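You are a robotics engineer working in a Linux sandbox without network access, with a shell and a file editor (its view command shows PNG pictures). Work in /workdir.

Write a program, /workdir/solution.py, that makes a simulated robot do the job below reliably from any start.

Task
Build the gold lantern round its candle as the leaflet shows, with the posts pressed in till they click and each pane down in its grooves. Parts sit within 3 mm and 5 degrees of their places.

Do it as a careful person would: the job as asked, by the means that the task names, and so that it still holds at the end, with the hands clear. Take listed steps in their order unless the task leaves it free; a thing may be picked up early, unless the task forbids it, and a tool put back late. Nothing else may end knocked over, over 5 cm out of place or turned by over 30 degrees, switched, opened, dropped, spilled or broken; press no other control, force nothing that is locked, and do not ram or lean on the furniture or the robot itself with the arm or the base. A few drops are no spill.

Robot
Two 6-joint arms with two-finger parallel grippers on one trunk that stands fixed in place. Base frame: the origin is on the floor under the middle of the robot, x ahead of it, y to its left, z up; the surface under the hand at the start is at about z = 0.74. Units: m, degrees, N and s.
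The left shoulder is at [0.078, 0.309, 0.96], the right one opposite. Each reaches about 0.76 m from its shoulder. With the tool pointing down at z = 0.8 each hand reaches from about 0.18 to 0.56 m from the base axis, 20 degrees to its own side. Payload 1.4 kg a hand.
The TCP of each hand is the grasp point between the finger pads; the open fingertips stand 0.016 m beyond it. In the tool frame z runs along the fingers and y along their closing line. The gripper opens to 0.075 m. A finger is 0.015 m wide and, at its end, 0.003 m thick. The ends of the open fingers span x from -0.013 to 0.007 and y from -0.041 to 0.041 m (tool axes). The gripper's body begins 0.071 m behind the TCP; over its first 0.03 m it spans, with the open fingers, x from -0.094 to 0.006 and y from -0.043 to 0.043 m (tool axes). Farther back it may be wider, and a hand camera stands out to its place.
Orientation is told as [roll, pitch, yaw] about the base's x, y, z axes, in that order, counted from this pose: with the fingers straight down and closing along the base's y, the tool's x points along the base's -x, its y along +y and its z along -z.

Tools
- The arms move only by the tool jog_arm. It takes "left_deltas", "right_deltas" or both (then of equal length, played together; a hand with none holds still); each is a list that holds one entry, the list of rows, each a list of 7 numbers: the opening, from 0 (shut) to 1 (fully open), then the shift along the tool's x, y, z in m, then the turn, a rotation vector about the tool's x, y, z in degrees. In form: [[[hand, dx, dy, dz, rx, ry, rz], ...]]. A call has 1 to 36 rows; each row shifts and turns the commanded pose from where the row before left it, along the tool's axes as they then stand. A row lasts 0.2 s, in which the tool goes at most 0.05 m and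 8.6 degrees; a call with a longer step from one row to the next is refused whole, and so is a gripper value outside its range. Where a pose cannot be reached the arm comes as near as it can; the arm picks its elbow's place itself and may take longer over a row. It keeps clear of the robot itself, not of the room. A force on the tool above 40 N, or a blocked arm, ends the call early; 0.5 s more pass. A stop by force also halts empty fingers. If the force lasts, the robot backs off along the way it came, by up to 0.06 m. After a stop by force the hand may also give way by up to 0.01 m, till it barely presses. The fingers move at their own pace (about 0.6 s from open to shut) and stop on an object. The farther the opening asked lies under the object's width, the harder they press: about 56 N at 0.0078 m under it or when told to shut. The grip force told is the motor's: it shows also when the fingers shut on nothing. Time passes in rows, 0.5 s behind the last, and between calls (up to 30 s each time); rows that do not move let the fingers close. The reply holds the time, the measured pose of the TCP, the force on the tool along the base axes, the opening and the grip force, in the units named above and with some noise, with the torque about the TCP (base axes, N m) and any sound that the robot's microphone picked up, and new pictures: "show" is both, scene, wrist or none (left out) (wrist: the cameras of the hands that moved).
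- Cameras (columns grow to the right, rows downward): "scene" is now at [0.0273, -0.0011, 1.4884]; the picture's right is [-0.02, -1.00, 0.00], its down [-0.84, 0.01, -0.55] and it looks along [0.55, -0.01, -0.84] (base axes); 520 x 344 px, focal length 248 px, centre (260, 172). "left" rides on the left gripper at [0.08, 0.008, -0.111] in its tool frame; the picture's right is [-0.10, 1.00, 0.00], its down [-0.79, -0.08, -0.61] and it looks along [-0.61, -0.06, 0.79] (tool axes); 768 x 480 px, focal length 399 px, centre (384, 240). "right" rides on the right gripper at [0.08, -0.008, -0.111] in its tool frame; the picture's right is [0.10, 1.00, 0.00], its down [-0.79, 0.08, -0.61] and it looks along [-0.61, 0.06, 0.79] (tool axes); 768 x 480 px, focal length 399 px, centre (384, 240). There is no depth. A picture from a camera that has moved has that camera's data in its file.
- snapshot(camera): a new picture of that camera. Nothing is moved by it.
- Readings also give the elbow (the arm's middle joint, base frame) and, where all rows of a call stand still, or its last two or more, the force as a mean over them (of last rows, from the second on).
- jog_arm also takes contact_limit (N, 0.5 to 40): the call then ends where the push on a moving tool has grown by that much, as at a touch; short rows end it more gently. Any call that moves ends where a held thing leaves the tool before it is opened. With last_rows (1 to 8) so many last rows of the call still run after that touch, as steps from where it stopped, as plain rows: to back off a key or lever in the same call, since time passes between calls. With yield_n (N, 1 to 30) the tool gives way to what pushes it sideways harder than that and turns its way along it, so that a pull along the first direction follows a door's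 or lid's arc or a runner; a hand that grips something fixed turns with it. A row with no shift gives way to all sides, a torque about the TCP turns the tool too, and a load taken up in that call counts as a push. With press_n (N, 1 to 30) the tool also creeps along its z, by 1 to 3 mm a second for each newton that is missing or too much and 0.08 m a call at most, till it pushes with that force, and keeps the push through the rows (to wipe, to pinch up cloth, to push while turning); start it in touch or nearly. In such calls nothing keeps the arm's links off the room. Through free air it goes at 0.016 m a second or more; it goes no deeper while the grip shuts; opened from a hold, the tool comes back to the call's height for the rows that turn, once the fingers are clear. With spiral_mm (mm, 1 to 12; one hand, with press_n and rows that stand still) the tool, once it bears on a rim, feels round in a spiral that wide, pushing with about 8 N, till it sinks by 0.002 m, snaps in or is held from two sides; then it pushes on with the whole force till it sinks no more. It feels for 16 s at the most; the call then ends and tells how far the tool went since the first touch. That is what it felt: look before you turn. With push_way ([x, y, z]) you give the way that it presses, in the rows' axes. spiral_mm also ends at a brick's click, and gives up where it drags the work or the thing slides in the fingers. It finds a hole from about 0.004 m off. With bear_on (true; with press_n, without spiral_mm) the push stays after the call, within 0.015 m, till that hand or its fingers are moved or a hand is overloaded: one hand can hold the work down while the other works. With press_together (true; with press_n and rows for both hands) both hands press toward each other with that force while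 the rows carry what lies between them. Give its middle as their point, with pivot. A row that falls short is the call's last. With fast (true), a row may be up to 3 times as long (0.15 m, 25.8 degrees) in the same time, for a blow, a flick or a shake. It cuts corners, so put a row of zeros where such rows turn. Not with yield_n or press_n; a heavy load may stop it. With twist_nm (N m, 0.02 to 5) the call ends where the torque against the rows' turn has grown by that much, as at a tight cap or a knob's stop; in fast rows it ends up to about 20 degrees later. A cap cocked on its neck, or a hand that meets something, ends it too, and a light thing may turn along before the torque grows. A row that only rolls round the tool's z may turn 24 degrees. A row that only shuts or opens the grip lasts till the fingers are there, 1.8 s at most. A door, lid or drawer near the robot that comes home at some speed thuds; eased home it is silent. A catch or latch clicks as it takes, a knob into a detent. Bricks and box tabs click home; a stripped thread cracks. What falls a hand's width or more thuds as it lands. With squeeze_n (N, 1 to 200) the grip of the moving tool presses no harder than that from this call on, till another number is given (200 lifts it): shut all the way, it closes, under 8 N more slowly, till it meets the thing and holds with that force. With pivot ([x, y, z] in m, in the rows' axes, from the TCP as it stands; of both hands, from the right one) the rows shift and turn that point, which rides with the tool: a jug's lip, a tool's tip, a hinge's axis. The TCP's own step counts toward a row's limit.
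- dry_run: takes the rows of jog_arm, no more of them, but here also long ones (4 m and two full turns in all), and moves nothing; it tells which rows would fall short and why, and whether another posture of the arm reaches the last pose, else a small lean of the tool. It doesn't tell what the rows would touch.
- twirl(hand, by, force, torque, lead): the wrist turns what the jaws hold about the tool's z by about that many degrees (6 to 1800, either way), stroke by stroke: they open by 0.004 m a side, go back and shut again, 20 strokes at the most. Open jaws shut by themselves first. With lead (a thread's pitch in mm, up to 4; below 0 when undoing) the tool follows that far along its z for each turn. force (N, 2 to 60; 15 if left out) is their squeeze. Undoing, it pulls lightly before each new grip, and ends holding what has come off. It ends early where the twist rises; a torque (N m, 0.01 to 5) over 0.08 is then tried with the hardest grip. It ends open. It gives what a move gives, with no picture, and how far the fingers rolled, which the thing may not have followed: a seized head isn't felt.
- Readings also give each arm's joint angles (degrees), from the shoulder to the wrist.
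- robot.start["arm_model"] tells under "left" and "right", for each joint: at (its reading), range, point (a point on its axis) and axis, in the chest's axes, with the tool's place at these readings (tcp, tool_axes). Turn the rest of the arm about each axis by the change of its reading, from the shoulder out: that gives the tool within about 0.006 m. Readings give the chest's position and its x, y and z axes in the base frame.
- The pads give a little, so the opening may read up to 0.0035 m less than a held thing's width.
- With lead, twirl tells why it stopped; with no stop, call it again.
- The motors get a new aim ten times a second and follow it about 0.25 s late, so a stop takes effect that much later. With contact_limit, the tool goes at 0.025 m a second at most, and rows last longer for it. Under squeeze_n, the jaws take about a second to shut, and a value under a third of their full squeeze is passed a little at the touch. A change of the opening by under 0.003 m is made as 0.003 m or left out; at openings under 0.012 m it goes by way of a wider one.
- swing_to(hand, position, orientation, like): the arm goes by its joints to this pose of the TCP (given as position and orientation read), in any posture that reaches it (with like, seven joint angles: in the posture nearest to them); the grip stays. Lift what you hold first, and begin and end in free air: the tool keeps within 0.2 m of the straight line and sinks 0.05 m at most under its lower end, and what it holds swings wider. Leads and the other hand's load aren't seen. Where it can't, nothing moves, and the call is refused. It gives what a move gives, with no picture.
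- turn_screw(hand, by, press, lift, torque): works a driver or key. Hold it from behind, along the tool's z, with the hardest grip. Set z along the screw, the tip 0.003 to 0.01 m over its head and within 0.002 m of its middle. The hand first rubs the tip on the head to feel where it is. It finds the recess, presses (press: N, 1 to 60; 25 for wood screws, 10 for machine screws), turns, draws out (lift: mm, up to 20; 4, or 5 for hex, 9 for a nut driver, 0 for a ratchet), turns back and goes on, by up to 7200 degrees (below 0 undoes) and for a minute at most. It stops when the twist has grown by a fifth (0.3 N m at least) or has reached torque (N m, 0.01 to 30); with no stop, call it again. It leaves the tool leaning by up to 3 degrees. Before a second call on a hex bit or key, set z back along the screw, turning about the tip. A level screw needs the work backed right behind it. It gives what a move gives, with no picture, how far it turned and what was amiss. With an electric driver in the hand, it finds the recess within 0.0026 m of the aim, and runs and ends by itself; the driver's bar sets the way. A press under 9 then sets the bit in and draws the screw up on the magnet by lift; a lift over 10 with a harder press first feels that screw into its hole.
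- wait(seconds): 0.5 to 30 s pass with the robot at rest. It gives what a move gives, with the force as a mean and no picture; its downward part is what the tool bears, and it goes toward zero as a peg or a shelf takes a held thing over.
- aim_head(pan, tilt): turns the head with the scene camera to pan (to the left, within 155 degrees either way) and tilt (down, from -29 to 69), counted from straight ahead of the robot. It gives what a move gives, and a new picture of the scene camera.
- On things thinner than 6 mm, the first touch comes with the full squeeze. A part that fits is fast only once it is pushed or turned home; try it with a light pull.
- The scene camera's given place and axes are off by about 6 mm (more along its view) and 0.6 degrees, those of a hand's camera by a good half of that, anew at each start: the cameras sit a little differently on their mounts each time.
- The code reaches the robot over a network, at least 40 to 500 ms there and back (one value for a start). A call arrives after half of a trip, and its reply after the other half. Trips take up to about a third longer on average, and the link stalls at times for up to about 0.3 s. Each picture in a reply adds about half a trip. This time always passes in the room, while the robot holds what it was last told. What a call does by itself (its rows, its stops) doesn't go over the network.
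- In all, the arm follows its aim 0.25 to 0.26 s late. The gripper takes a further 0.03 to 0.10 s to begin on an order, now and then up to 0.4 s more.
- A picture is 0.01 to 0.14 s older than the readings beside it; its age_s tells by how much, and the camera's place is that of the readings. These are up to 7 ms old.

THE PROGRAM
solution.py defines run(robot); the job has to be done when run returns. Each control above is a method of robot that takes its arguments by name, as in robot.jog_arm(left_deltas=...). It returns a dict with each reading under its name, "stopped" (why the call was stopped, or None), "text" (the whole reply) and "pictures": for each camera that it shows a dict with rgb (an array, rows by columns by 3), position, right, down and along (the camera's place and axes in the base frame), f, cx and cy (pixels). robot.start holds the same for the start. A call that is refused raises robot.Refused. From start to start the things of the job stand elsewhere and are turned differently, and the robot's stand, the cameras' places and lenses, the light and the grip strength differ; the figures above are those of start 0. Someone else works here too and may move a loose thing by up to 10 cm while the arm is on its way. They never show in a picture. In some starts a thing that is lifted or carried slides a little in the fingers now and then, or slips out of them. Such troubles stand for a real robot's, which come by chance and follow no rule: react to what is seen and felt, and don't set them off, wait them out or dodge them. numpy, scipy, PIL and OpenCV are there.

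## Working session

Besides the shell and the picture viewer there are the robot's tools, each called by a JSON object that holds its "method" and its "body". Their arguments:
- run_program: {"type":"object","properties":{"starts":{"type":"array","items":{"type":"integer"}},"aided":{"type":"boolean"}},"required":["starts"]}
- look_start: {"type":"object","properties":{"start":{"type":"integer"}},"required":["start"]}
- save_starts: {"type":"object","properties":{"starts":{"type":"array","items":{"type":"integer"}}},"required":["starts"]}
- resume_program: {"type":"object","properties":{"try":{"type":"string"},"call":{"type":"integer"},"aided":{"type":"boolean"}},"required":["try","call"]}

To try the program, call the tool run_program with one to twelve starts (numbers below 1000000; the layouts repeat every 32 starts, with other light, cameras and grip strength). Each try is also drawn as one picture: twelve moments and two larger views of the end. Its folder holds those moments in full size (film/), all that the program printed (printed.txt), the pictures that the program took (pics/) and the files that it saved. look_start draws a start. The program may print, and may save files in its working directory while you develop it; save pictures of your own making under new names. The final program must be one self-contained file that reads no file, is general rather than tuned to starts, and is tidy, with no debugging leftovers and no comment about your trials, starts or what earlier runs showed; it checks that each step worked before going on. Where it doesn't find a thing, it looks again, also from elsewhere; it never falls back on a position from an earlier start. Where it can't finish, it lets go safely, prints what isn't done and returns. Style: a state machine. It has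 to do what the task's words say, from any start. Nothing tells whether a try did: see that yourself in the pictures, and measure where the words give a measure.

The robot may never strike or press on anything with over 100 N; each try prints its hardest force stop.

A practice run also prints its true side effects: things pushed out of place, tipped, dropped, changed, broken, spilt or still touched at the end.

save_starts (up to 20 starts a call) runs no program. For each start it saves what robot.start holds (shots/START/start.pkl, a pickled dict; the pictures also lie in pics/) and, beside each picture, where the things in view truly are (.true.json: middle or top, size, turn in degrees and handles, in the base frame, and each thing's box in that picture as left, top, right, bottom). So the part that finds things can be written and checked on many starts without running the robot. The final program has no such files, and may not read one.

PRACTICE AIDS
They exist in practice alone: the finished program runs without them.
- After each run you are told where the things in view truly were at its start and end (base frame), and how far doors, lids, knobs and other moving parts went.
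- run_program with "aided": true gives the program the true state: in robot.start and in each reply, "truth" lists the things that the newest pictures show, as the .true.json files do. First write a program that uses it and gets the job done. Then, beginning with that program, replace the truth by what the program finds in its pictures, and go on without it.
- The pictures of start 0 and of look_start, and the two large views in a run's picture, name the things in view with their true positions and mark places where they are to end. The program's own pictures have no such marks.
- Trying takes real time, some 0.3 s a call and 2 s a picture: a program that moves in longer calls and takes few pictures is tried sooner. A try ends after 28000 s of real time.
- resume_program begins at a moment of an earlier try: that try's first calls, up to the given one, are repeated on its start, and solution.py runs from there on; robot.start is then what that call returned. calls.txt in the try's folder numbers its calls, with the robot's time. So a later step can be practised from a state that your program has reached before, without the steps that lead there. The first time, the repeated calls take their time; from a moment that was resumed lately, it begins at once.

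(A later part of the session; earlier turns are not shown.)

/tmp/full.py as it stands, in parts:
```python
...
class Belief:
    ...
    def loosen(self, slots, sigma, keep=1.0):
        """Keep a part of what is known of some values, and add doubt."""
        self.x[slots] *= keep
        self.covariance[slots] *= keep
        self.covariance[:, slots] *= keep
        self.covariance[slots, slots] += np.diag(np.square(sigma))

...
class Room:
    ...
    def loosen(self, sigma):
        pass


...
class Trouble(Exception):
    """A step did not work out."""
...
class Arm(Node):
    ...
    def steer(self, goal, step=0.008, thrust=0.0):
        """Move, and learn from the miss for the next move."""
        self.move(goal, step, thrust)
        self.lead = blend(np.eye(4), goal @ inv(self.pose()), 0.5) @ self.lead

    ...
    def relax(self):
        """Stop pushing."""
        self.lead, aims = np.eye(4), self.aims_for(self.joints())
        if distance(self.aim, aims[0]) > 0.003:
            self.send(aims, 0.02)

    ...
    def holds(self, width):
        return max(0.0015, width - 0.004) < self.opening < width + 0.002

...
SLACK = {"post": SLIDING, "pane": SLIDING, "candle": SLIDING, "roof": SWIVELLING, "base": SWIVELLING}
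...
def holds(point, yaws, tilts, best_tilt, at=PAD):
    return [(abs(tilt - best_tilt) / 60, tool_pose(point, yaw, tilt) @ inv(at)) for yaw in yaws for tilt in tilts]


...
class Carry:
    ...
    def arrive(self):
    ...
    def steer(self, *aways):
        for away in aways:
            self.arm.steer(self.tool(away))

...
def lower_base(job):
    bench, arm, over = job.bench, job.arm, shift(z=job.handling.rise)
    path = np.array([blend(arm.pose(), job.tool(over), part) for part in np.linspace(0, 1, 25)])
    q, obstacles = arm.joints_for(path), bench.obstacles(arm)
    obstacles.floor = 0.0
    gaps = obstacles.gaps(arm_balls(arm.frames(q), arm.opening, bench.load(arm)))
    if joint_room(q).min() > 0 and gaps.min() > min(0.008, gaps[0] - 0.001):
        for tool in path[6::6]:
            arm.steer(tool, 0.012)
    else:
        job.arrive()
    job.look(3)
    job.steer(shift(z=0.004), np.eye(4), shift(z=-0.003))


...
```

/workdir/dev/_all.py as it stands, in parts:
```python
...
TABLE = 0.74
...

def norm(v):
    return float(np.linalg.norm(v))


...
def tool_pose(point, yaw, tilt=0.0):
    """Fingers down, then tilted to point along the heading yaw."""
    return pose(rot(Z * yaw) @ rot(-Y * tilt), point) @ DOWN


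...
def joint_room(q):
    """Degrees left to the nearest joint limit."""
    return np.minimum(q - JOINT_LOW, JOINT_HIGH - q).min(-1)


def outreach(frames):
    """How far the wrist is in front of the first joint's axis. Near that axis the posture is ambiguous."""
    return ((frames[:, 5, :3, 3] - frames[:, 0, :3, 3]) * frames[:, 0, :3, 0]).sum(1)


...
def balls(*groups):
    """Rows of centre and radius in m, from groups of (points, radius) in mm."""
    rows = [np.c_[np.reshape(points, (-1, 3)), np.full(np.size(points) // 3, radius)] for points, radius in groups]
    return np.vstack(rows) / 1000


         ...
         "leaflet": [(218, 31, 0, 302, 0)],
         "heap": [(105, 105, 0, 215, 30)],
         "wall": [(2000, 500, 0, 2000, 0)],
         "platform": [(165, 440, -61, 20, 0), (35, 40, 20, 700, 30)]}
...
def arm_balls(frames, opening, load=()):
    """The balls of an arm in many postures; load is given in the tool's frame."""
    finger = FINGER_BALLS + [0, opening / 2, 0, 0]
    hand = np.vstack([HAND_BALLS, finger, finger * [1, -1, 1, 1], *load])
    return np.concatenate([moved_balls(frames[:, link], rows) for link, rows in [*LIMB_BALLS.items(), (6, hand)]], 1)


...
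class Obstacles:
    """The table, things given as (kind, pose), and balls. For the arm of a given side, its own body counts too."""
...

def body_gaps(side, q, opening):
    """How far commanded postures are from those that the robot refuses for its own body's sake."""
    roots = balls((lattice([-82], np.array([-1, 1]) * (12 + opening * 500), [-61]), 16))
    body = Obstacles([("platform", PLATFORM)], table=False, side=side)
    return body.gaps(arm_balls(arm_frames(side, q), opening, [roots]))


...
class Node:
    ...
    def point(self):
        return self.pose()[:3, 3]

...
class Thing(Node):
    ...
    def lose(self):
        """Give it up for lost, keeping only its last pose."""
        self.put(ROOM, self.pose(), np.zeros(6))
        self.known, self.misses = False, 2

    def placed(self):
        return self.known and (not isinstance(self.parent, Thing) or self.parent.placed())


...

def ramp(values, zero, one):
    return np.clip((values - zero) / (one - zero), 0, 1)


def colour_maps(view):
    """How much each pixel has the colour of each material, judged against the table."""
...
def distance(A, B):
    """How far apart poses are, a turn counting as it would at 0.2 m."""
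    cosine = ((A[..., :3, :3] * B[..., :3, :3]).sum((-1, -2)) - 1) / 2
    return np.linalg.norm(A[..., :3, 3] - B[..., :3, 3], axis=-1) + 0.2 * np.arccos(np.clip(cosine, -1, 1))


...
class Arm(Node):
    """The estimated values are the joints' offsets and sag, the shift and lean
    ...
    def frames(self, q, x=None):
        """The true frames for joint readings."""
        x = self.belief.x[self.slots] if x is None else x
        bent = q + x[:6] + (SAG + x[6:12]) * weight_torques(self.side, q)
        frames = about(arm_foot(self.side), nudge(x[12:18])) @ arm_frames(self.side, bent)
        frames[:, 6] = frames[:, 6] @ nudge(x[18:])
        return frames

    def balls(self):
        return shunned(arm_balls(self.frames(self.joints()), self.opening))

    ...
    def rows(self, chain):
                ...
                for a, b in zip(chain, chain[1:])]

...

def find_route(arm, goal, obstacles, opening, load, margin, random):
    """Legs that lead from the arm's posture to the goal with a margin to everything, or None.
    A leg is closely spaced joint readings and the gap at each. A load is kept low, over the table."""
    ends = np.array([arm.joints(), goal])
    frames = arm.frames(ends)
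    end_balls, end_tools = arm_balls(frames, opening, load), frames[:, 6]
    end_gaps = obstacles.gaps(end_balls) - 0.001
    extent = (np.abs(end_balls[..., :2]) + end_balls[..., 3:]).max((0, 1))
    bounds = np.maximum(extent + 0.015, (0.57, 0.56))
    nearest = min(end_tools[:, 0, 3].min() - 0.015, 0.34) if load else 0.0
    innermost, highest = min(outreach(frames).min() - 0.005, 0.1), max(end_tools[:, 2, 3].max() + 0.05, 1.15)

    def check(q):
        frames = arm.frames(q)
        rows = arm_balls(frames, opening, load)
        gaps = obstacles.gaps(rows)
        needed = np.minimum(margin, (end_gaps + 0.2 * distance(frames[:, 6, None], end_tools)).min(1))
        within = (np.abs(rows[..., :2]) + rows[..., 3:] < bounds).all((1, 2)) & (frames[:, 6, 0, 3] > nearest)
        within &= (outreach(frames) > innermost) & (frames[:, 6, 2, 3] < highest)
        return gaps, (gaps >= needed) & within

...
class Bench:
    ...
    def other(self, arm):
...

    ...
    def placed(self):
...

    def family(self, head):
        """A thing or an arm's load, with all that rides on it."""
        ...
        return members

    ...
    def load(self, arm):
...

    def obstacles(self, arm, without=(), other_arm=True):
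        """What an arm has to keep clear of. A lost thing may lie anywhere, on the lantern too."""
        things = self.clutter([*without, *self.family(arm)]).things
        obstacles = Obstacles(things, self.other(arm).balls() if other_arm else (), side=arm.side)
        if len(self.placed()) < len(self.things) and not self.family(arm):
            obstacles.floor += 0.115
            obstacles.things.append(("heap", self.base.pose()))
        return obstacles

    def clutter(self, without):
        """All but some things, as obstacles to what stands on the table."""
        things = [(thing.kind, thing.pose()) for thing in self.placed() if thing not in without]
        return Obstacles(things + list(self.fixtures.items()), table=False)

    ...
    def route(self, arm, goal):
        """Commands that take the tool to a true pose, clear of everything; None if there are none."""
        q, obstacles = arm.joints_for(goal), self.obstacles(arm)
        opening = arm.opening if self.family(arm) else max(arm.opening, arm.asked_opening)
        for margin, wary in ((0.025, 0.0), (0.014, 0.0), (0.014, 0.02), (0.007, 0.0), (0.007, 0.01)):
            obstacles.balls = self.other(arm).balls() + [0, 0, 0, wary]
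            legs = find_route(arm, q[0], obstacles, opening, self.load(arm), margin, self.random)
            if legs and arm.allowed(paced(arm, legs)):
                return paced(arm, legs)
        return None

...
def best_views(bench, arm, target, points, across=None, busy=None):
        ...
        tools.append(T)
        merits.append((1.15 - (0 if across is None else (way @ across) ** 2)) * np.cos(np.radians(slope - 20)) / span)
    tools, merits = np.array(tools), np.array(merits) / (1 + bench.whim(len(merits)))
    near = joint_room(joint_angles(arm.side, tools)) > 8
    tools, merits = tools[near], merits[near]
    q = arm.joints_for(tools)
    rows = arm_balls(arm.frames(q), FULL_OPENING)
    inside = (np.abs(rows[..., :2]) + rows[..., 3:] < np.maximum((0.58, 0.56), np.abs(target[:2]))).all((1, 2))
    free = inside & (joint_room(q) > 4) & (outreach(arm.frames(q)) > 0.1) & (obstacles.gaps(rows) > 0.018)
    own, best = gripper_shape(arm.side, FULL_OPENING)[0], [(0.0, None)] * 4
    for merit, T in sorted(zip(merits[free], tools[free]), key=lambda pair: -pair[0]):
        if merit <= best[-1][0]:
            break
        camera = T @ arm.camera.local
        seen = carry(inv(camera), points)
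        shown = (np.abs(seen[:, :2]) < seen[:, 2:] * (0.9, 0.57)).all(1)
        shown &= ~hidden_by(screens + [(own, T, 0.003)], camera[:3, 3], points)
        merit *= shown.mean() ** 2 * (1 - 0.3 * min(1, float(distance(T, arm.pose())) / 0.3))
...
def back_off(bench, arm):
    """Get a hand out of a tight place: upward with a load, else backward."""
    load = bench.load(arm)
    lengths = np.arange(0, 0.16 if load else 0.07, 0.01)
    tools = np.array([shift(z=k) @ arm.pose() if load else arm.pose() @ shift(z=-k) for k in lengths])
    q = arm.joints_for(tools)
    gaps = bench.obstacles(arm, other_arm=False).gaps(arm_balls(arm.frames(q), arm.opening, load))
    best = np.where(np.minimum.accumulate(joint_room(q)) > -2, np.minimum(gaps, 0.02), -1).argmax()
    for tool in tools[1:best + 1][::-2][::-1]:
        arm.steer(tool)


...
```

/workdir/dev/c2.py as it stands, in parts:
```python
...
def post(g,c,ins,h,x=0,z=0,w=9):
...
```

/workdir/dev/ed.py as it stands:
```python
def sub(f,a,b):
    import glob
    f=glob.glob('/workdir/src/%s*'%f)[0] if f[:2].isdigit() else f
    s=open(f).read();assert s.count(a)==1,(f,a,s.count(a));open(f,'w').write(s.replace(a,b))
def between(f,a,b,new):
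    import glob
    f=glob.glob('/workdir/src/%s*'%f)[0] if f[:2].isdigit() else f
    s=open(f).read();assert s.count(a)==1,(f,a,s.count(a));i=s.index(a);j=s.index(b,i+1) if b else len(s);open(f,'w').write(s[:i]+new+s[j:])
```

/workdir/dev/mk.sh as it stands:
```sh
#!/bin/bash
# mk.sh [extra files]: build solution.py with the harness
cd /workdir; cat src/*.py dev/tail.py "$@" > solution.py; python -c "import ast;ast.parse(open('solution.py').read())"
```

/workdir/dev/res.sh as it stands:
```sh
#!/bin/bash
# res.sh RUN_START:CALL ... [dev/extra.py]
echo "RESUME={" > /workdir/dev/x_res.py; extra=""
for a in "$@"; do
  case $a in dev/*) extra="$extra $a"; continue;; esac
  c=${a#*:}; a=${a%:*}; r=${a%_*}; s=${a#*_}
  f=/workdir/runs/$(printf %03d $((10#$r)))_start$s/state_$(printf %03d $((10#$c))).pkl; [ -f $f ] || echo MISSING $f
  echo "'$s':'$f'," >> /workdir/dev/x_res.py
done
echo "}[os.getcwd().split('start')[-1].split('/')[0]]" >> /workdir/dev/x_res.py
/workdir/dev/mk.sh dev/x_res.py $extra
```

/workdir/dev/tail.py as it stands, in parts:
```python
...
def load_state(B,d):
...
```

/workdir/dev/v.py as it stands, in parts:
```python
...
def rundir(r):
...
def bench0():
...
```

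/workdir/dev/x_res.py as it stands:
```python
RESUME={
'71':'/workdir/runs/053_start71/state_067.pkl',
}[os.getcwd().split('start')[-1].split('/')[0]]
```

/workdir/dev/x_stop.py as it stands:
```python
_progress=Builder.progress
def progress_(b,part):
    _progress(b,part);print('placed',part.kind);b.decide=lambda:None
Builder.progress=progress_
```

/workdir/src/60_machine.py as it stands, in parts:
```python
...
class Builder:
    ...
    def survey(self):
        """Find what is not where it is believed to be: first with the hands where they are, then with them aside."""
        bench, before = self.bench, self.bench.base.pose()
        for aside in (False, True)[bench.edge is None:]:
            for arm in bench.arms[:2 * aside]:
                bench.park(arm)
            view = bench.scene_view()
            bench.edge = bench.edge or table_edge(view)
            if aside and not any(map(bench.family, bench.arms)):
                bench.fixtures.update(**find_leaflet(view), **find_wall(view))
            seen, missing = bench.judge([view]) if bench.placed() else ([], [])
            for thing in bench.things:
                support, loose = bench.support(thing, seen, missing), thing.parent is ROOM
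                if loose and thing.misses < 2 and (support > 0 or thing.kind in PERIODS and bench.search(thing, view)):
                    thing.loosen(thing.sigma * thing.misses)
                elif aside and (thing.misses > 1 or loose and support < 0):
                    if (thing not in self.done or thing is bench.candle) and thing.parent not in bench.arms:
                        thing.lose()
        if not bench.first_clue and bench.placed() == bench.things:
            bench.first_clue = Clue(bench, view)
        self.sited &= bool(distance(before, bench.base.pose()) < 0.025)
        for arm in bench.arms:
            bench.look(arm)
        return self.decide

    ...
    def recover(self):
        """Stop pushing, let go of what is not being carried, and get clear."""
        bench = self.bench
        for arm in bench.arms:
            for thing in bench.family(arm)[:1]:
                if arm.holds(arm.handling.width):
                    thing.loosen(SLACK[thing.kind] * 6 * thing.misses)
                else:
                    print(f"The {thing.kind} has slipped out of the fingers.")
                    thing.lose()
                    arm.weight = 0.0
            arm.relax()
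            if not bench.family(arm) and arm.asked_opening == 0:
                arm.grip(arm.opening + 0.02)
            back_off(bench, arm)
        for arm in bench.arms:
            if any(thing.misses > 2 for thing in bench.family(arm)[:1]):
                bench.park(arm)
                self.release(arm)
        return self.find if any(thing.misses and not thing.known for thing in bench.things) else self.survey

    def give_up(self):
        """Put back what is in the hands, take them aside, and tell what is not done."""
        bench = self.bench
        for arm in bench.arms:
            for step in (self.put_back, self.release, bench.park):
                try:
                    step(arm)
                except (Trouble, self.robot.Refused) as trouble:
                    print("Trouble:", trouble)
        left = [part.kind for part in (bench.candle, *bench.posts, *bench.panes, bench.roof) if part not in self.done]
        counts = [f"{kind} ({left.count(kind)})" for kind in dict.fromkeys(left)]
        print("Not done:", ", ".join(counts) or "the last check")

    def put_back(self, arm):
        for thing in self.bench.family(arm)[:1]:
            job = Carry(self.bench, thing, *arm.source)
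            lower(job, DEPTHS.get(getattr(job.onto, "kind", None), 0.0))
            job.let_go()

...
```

```bash
cd /workdir/dev; grep -n "obstacles(" ../src/*.py | cut -c1-150; cat > e1.py <<'EOF'
from ed import *
sub('26','''         "heap": [(105, 105, 0, 215, 30)],
''','')
sub('26','''def body_gaps(''','''class Litter:
    """Where a lost thing may be: anywhere on the table, and higher up round a point.
    Gaps inside count for less, so that a route has to climb out steeply."""

    def __init__(self, point, higher):
        self.point, self.higher = point, higher

    def gaps(self, rows):
        near = ramp(np.linalg.norm(rows[..., :2] - self.point[:2], axis=-1) - rows[..., 3], 0.14, 0.1)
        gaps = (rows[..., 2] - rows[..., 3] - self.higher * near).min(-1) - TABLE - 0.115
        return np.maximum(gaps, 0.3 * gaps)


def body_gaps(''')
sub('32','''def ramp(values, zero, one):
    return np.clip((values - zero) / (one - zero), 0, 1)


''','')
sub('10','''def norm(v):''','''def ramp(values, zero, one):
    return np.clip((values - zero) / (one - zero), 0, 1)


def norm(v):''')
between('48','''        """What an arm has to keep clear of. A lost''','    def clutter','''        """What an arm has to keep clear of."""
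        things = self.clutter([*without, *self.family(arm)]).things
        return Obstacles(things, self.other(arm).balls() if other_arm else (), side=arm.side)

    def litter(self, arm):
        """What else an empty hand should keep clear of while a thing is lost, as a list."""
        if self.placed() == self.things or self.family(arm):
            return []
        return [Litter(self.base.point(), 0.1 * any(post.parent is self.base for post in self.posts))]

''')
between('48','''        for margin, wary in ((0.025''','''            if legs and arm.allowed''','''        tries = (0.025, 0.0), (0.014, 0.0), (0.014, 0.02), (0.007, 0.0), (0.007, 0.01)
        for litter, (margin, wary) in itertools.product([self.litter(arm)] + [[]] * len(self.litter(arm)), tries):
            obstacles.balls = self.other(arm).balls() + [0, 0, 0, wary]
            legs = find_route(arm, q[0], [obstacles] + litter, opening, self.load(arm), margin, self.random)
''')
sub('44','''def find_route(arm, goal, obstacles, opening, load, margin, random):
    """Legs that lead from the arm's posture to the goal with a margin to everything, or None.
''','''def find_route(arm, goal, layers, opening, load, margin, random):
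    """Legs that lead from the arm's posture to the goal with a margin to each layer of obstacles, or None.
''')
sub('44','''    end_gaps = obstacles.gaps(end_balls) - 0.001
''','''    end_gaps = np.array([layer.gaps(end_balls) for layer in layers]) - 0.001
''')
sub('44','''        gaps = obstacles.gaps(rows)
        needed = np.minimum(margin, (end_gaps + 0.2 * distance(frames[:, 6, None], end_tools)).min(1))
''','''        gaps = np.array([layer.gaps(rows) for layer in layers])
        needed = np.minimum(margin, (end_gaps[:, None] + 0.2 * distance(frames[:, 6, None], end_tools)).min(-1))
''')
sub('44','return gaps, (gaps >= needed) & within','return gaps.min(0), (gaps >= needed).all(0) & within')
sub('52','''    free = inside & (joint_room(q) > 4) & (outreach(arm.frames(q)) > 0.1) & (obstacles.gaps(rows) > 0.018)
''','''    gaps = np.min([layer.gaps(rows) for layer in [obstacles] + bench.litter(arm)], 0)
    free = inside & (joint_room(q) > 4) & (outreach(arm.frames(q)) > 0.1) & (gaps > 0.018)
''')
sub('56','''    gaps = bench.obstacles(arm, other_arm=False).gaps(arm_balls(arm.frames(q), arm.opening, load))
    best = np.where(np.minimum.accumulate(joint_room(q)) > -2, np.minimum(gaps, 0.02), -1).argmax()
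''','''    rows, layers = arm_balls(arm.frames(q), arm.opening, load), [bench.obstacles(arm, other_arm=False)]
    gaps = sum(np.minimum(layer.gaps(rows), 0.02) for layer in layers + bench.litter(arm))
    best = np.where(np.minimum.accumulate(joint_room(q)) > -2, gaps, -1).argmax()
''')
EOF
python e1.py; grep -n "find_route\|def route" tail.py | cut -c1-200; cat > g2.py <<'EOF'
from v import *
import _all
Arm.allowed=lambda a,x:True
for r,c in (('57_85',42),('57_85',38)):
    d,pl,name=pickle.load(open(rundir(r)+'/state_%03d.pkl'%c,'rb'));B=bench0();load_state(B,d);B.base.lose()
    a=B.left;t=time.time();aims=B.route(a,tool_pose((0.27,0.4,1.03),15,20));print(time.time()-t,np.array(aims)[::2,:3,3]*1000)
EOF
python g2.py | head -30
```

```text
../src/48_bench.py:54:    def obstacles(self, arm, without=(), other_arm=True):
../src/48_bench.py:133:        q, obstacles = arm.joints_for(goal), self.obstacles(arm)
../src/52_plan.py:103:        here, there = (bench.obstacles(arm, without, other_arm=False) for without in ([thing], bench.family(thing)))
../src/52_plan.py:116:    costs = strain(ease(arm, held, goal, bench.obstacles(arm, other_arm=False), held.rise, held.push) * 0.9 + 0.1)[0]
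../src/52_plan.py:125:    obstacles, other = bench.obstacles(arm, other_arm=busy is None), bench.other(arm)
../src/52_plan.py:167:        obstacles = bench.obstacles(arm, movable + parts[:1] * (len(parts) == 1), other_arm=False)
../src/52_plan.py:171:            around = bench.obstacles(arm, movable + parts, other_arm=False)
../src/52_plan.py:206:        costs = costs + strain(ease(arm, handling, handle.pose(), bench.obstacles(arm, [handle], other_arm=False), 0))
../src/56_skills.py:92:    gaps = bench.obstacles(arm, other_arm=False).gaps(arm_balls(arm.frames(q), arm.opening, load))
../src/56_skills.py:195:    q, obstacles = arm.joints_for(path), bench.obstacles(arm)
../src/57_flat.py:84:            pane.local, obstacles = now, bench.obstacles(arm, [pane], other_arm=False)
../src/57_flat.py:100:        obstacles = bench.obstacles(arm, [thing], other_arm=False)
../src/57_flat.py:118:            quality = max(ease(arm, FALLEN[kind], end, bench.obstacles(arm, [thing], other_arm=False), 0.02).max()
../src/60_machine.py:162:            gaps = self.bench.obstacles(arm).gaps(arm_balls(arm.frames(arm.joints_for(tools)), arm.opening, load))
0.13323545455932617 [[ 348.84  -41.53  833.47]
 [ 346.77  -40.82  844.19]
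 [ 344.52  -39.88  854.89]
 [ 346.59  -35.75  859.75]
 [ 351.77  -27.93  864.1 ]
 [ 356.73  -20.    868.41]
 [ 361.45  -11.98  872.67]
 [ 365.96   -3.86  876.88]
 [ 370.23    4.34  881.06]
 [ 378.07   20.97  889.26]
 [ 394.2    65.7   909.88]
 [ 405.98  130.58  936.93]
 [ 404.7   196.02  961.75]
 [ 389.69  260.63  984.5 ]
 [ 361.88  318.72 1003.89]
 [ 321.01  369.53 1020.28]
 [ 286.73  397.52 1029.17]
 [ 277.48  403.49 1031.06]]
0.09752106666564941 [[ 360.84  -57.73  837.98]
 [ 358.56  -56.73  848.36]
 [ 356.1   -55.53  858.68]
 [ 353.47  -54.12  868.95]
 [ 358.91  -46.16  873.34]
 [ 364.13  -38.09  877.7 ]
 [ 369.12  -29.91  882.  ]
 [ 373.88  -21.64  886.27]
 [ 378.42  -13.27  890.48]
 [ 382.72   -4.82  894.65]
 [ 386.78    3.7   898.77]
 [ 390.61   12.3   902.84]
```

```bash
cd /workdir; grep -v "   miss" runs/057_start76/log.txt | sed -n '/^  4[3-9] /,+9p' | cut -c1-150 | head -12; grep -h "op 0.04[6-9]" runs/05[37]*/log.txt | awk '{for(i=1;i<=NF;i++) if($i=="op") print $3,$(i+1)}' | sort | uniq -c | tr '\n' ';'; grep -B12 "pane block is not" runs/057_start81/log.txt | grep -v "   miss" | cut -c1-150 | tail -6; dev/res.sh 57_85:38 dev/x_stop.py
```

```text
  43 t66.7 r 1 rows sum [-1.5 -1.  -1.3] at [356.5  49.8 786.9] F [-0.2, 0.2, -7.2] op 0.0481   
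     settle 2 calls, left [-0.35  0.95  1.42 -0.42 -0.23  0.13]
  44 LOOK r base:199/0.88 roof:48/0.98 postB:48/0.96 candle:55/0.78 post0:70/0.96 post1:11/1.00   0.1s
  45 t69.5 r 9 rows sum [13.8 19.8 -4.4] at [354.3  39.3 814.7] F [-0.4, 0.9, 1.1] op 0.0389   
  46 t72.4 r 11 rows sum [31.3 18.3  0. ] at [351.9  32.3 813.6] F [0.1, 3.6, 4.6] op 0.0389   
  47 t75.5 r 12 rows sum [ 43.2   9.5 -11.2] at [346.9  10.4 812.4] F [0.0, 6.4, 2.3] op 0.0389   
  48 t78.5 r 12 rows sum [ 46.9  -7.3 -14.3] at [338.4 -27.4 812. ] F [1.0, 7.2, 3.8] op 0.0389   
  49 LOOK r roof:91/0.86 postB:54/1.00 candle:42/0.36 MISSING ['base', 'candle'] 0.3s
  50 LOOK r roof:91/0.87 postB:55/1.00 candle:53/0.36 MISSING ['base', 'candle'] 0.3s
  50 t TROUBLE Trouble('the base is not seen where it should be')
     12 l 0.0481;     31 l 0.0495;     76 l 0.0496;     12 l 0.0497;     13 r 0.0481;     27 r 0.0495;     45 r 0.0496;     32 r 0.0497; 482 t575.1 r 2 rows sum [0. 0. 0.] at [ 425.3 -255.1  844. ] F [0.3, 0.2, 0.4] op 0.0261   
 483 t576.8 r 5 rows sum [ -0.4  -2.2 -46. ] at [ 418.3 -270.3  883.2] F [0.2, -0.1, -1.8] op 0.0261   
     SHIFT paneB  [ 4.48 -9.29 -0.    0.   -0.    0.55]
 484 LOOK r base:58/0.97 postB:58/0.98 paneB:60/0.97 post0:30/0.97 post2:92/0.87 post3:7/0.86 pane0:98/0.83 pane2:3/1.00 MISSING ['pane3'] 0.3s
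 485 LOOK r base:57/0.96 postB:59/0.98 paneB:60/0.97 post0:30/0.97 post2:93/0.84 post3:7/0.86 pane0:98/0.84 pane2:3/1.00 MISSING ['pane3'] 0.3s
 485 t TROUBLE Trouble('the pane block is not seen where it should be')
```

{"method": "resume_program", "body": {"try": "057_start85", "call": 38, "aided": true}}

```text
start 85: the program ran to its end; ended at 170 s after 74 calls; force stops 0; side effects: none; picture: runs/058_start85/film.png
truly, at the start (base frame, m): lantern base middle [0.404, -0.073, 0.754], turned 6.0 degrees; lantern candle middle [0.263, -0.151, 0.78], turned 152.0 degrees; lantern roof middle [0.34, 0.284, 0.776], turned 99.0 degrees; trellis pane middle [0.392, -0.278, 0.804], turned -76.0 degrees; trellis pane middle [0.44, -0.266, 0.804], turned -76.0 degrees; trellis pane middle [0.489, -0.254, 0.804], turned -76.0 degrees; trellis pane middle [0.537, -0.242, 0.804], turned -76.0 degrees; lantern post middle [0.558, 0.445, 0.813], turned -100.0 degrees; lantern post middle [0.548, 0.386, 0.813], turned -100.0 degrees; lantern post middle [0.537, 0.327, 0.813], turned -100.0 degrees; lantern post middle [0.527, 0.268, 0.813], turned -100.0 degrees; slotted block middle [0.464, -0.26, 0.753], turned -76.0 degrees; post block middle [0.543, 0.357, 0.75], turned -100.0 degrees
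truly, at the end (base frame, m): lantern base middle [0.355, -0.03, 0.754], turned 4.0 degrees; lantern candle middle [0.355, -0.031, 0.8], turned 158.0 degrees; lantern roof middle [0.34, 0.284, 0.776], turned 99.0 degrees; trellis pane middle [0.392, -0.278, 0.804], turned -76.0 degrees; trellis pane middle [0.44, -0.266, 0.804], turned -76.0 degrees; trellis pane middle [0.489, -0.254, 0.804], turned -76.0 degrees; trellis pane middle [0.537, -0.242, 0.804], turned -76.0 degrees; lantern post middle [0.558, 0.445, 0.813], turned -100.0 degrees; lantern post middle [0.548, 0.386, 0.813], turned -100.0 degrees; lantern post middle [0.537, 0.327, 0.813], turned -100.0 degrees; lantern post middle [0.527, 0.268, 0.813], turned -100.0 degrees; slotted block middle [0.464, -0.26, 0.753], turned -76.0 degrees; post block middle [0.543, 0.357, 0.75], turned -100.0 degrees; lantern leaflet middle [0.723, 0.095, 0.873], turned -91.0 degrees
The base has slipped out of the fingers.
placed candle
calls 74 pics 20 real s 86 cpu 17
```

```bash
cd /workdir/dev; cat > e1.py <<'EOF'
from ed import *
sub('56','''            arm.steer(tool, 0.012)
    else:
        job.arrive()
''','''            arm.steer(tool, 0.012)
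            if not arm.holds(job.handling.width):
                raise Trouble("the fingers have lost the base")
    else:
        job.arrive()
''')
between('60','''        for arm in bench.arms:
            for thing in bench.family(arm)[:1]:
                if arm.holds(''','''            arm.relax()
            if not bench.family''','''        for arm in bench.arms:
            self.feel(arm)
''')
sub('60','for step in (self.put_back, self.release, bench.park):','for step in (self.feel, self.put_back, self.release, bench.park):')
sub('60','''    def put_back(self, arm):''','''    def feel(self, arm):
        """Check by the opening that a hand still has its load."""
        for thing in self.bench.family(arm)[:1]:
            if arm.holds(arm.handling.width):
                thing.loosen(SLACK[thing.kind] * 6 * thing.misses)
            else:
                print(f"The {thing.kind} has slipped out of the fingers.")
                thing.lose()
                arm.weight = 0.0

    def put_back(self, arm):''')
EOF
python e1.py; cd ..; sed -n '/def recover/,/def give_up/p' src/60_machine.py; cat src/*.py > /tmp/full.py; python dev/lint.py /tmp/full.py; dev/mk.sh; cp -r src old/s059
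```

```text
    def recover(self):
        """Stop pushing, let go of what is not being carried, and get clear."""
        bench = self.bench
        for arm in bench.arms:
            self.feel(arm)
            arm.relax()
            if not bench.family(arm) and arm.asked_opening == 0:
                arm.grip(arm.opening + 0.02)
            back_off(bench, arm)
        for arm in bench.arms:
            if any(thing.misses > 2 for thing in bench.family(arm)[:1]):
                bench.park(arm)
                self.release(arm)
        return self.find if any(thing.misses and not thing.known for thing in bench.things) else self.survey

    def give_up(self):
unused local colour_search score
unused arg loosen sigma
attrs never read {'key'}
triple blanks []
```

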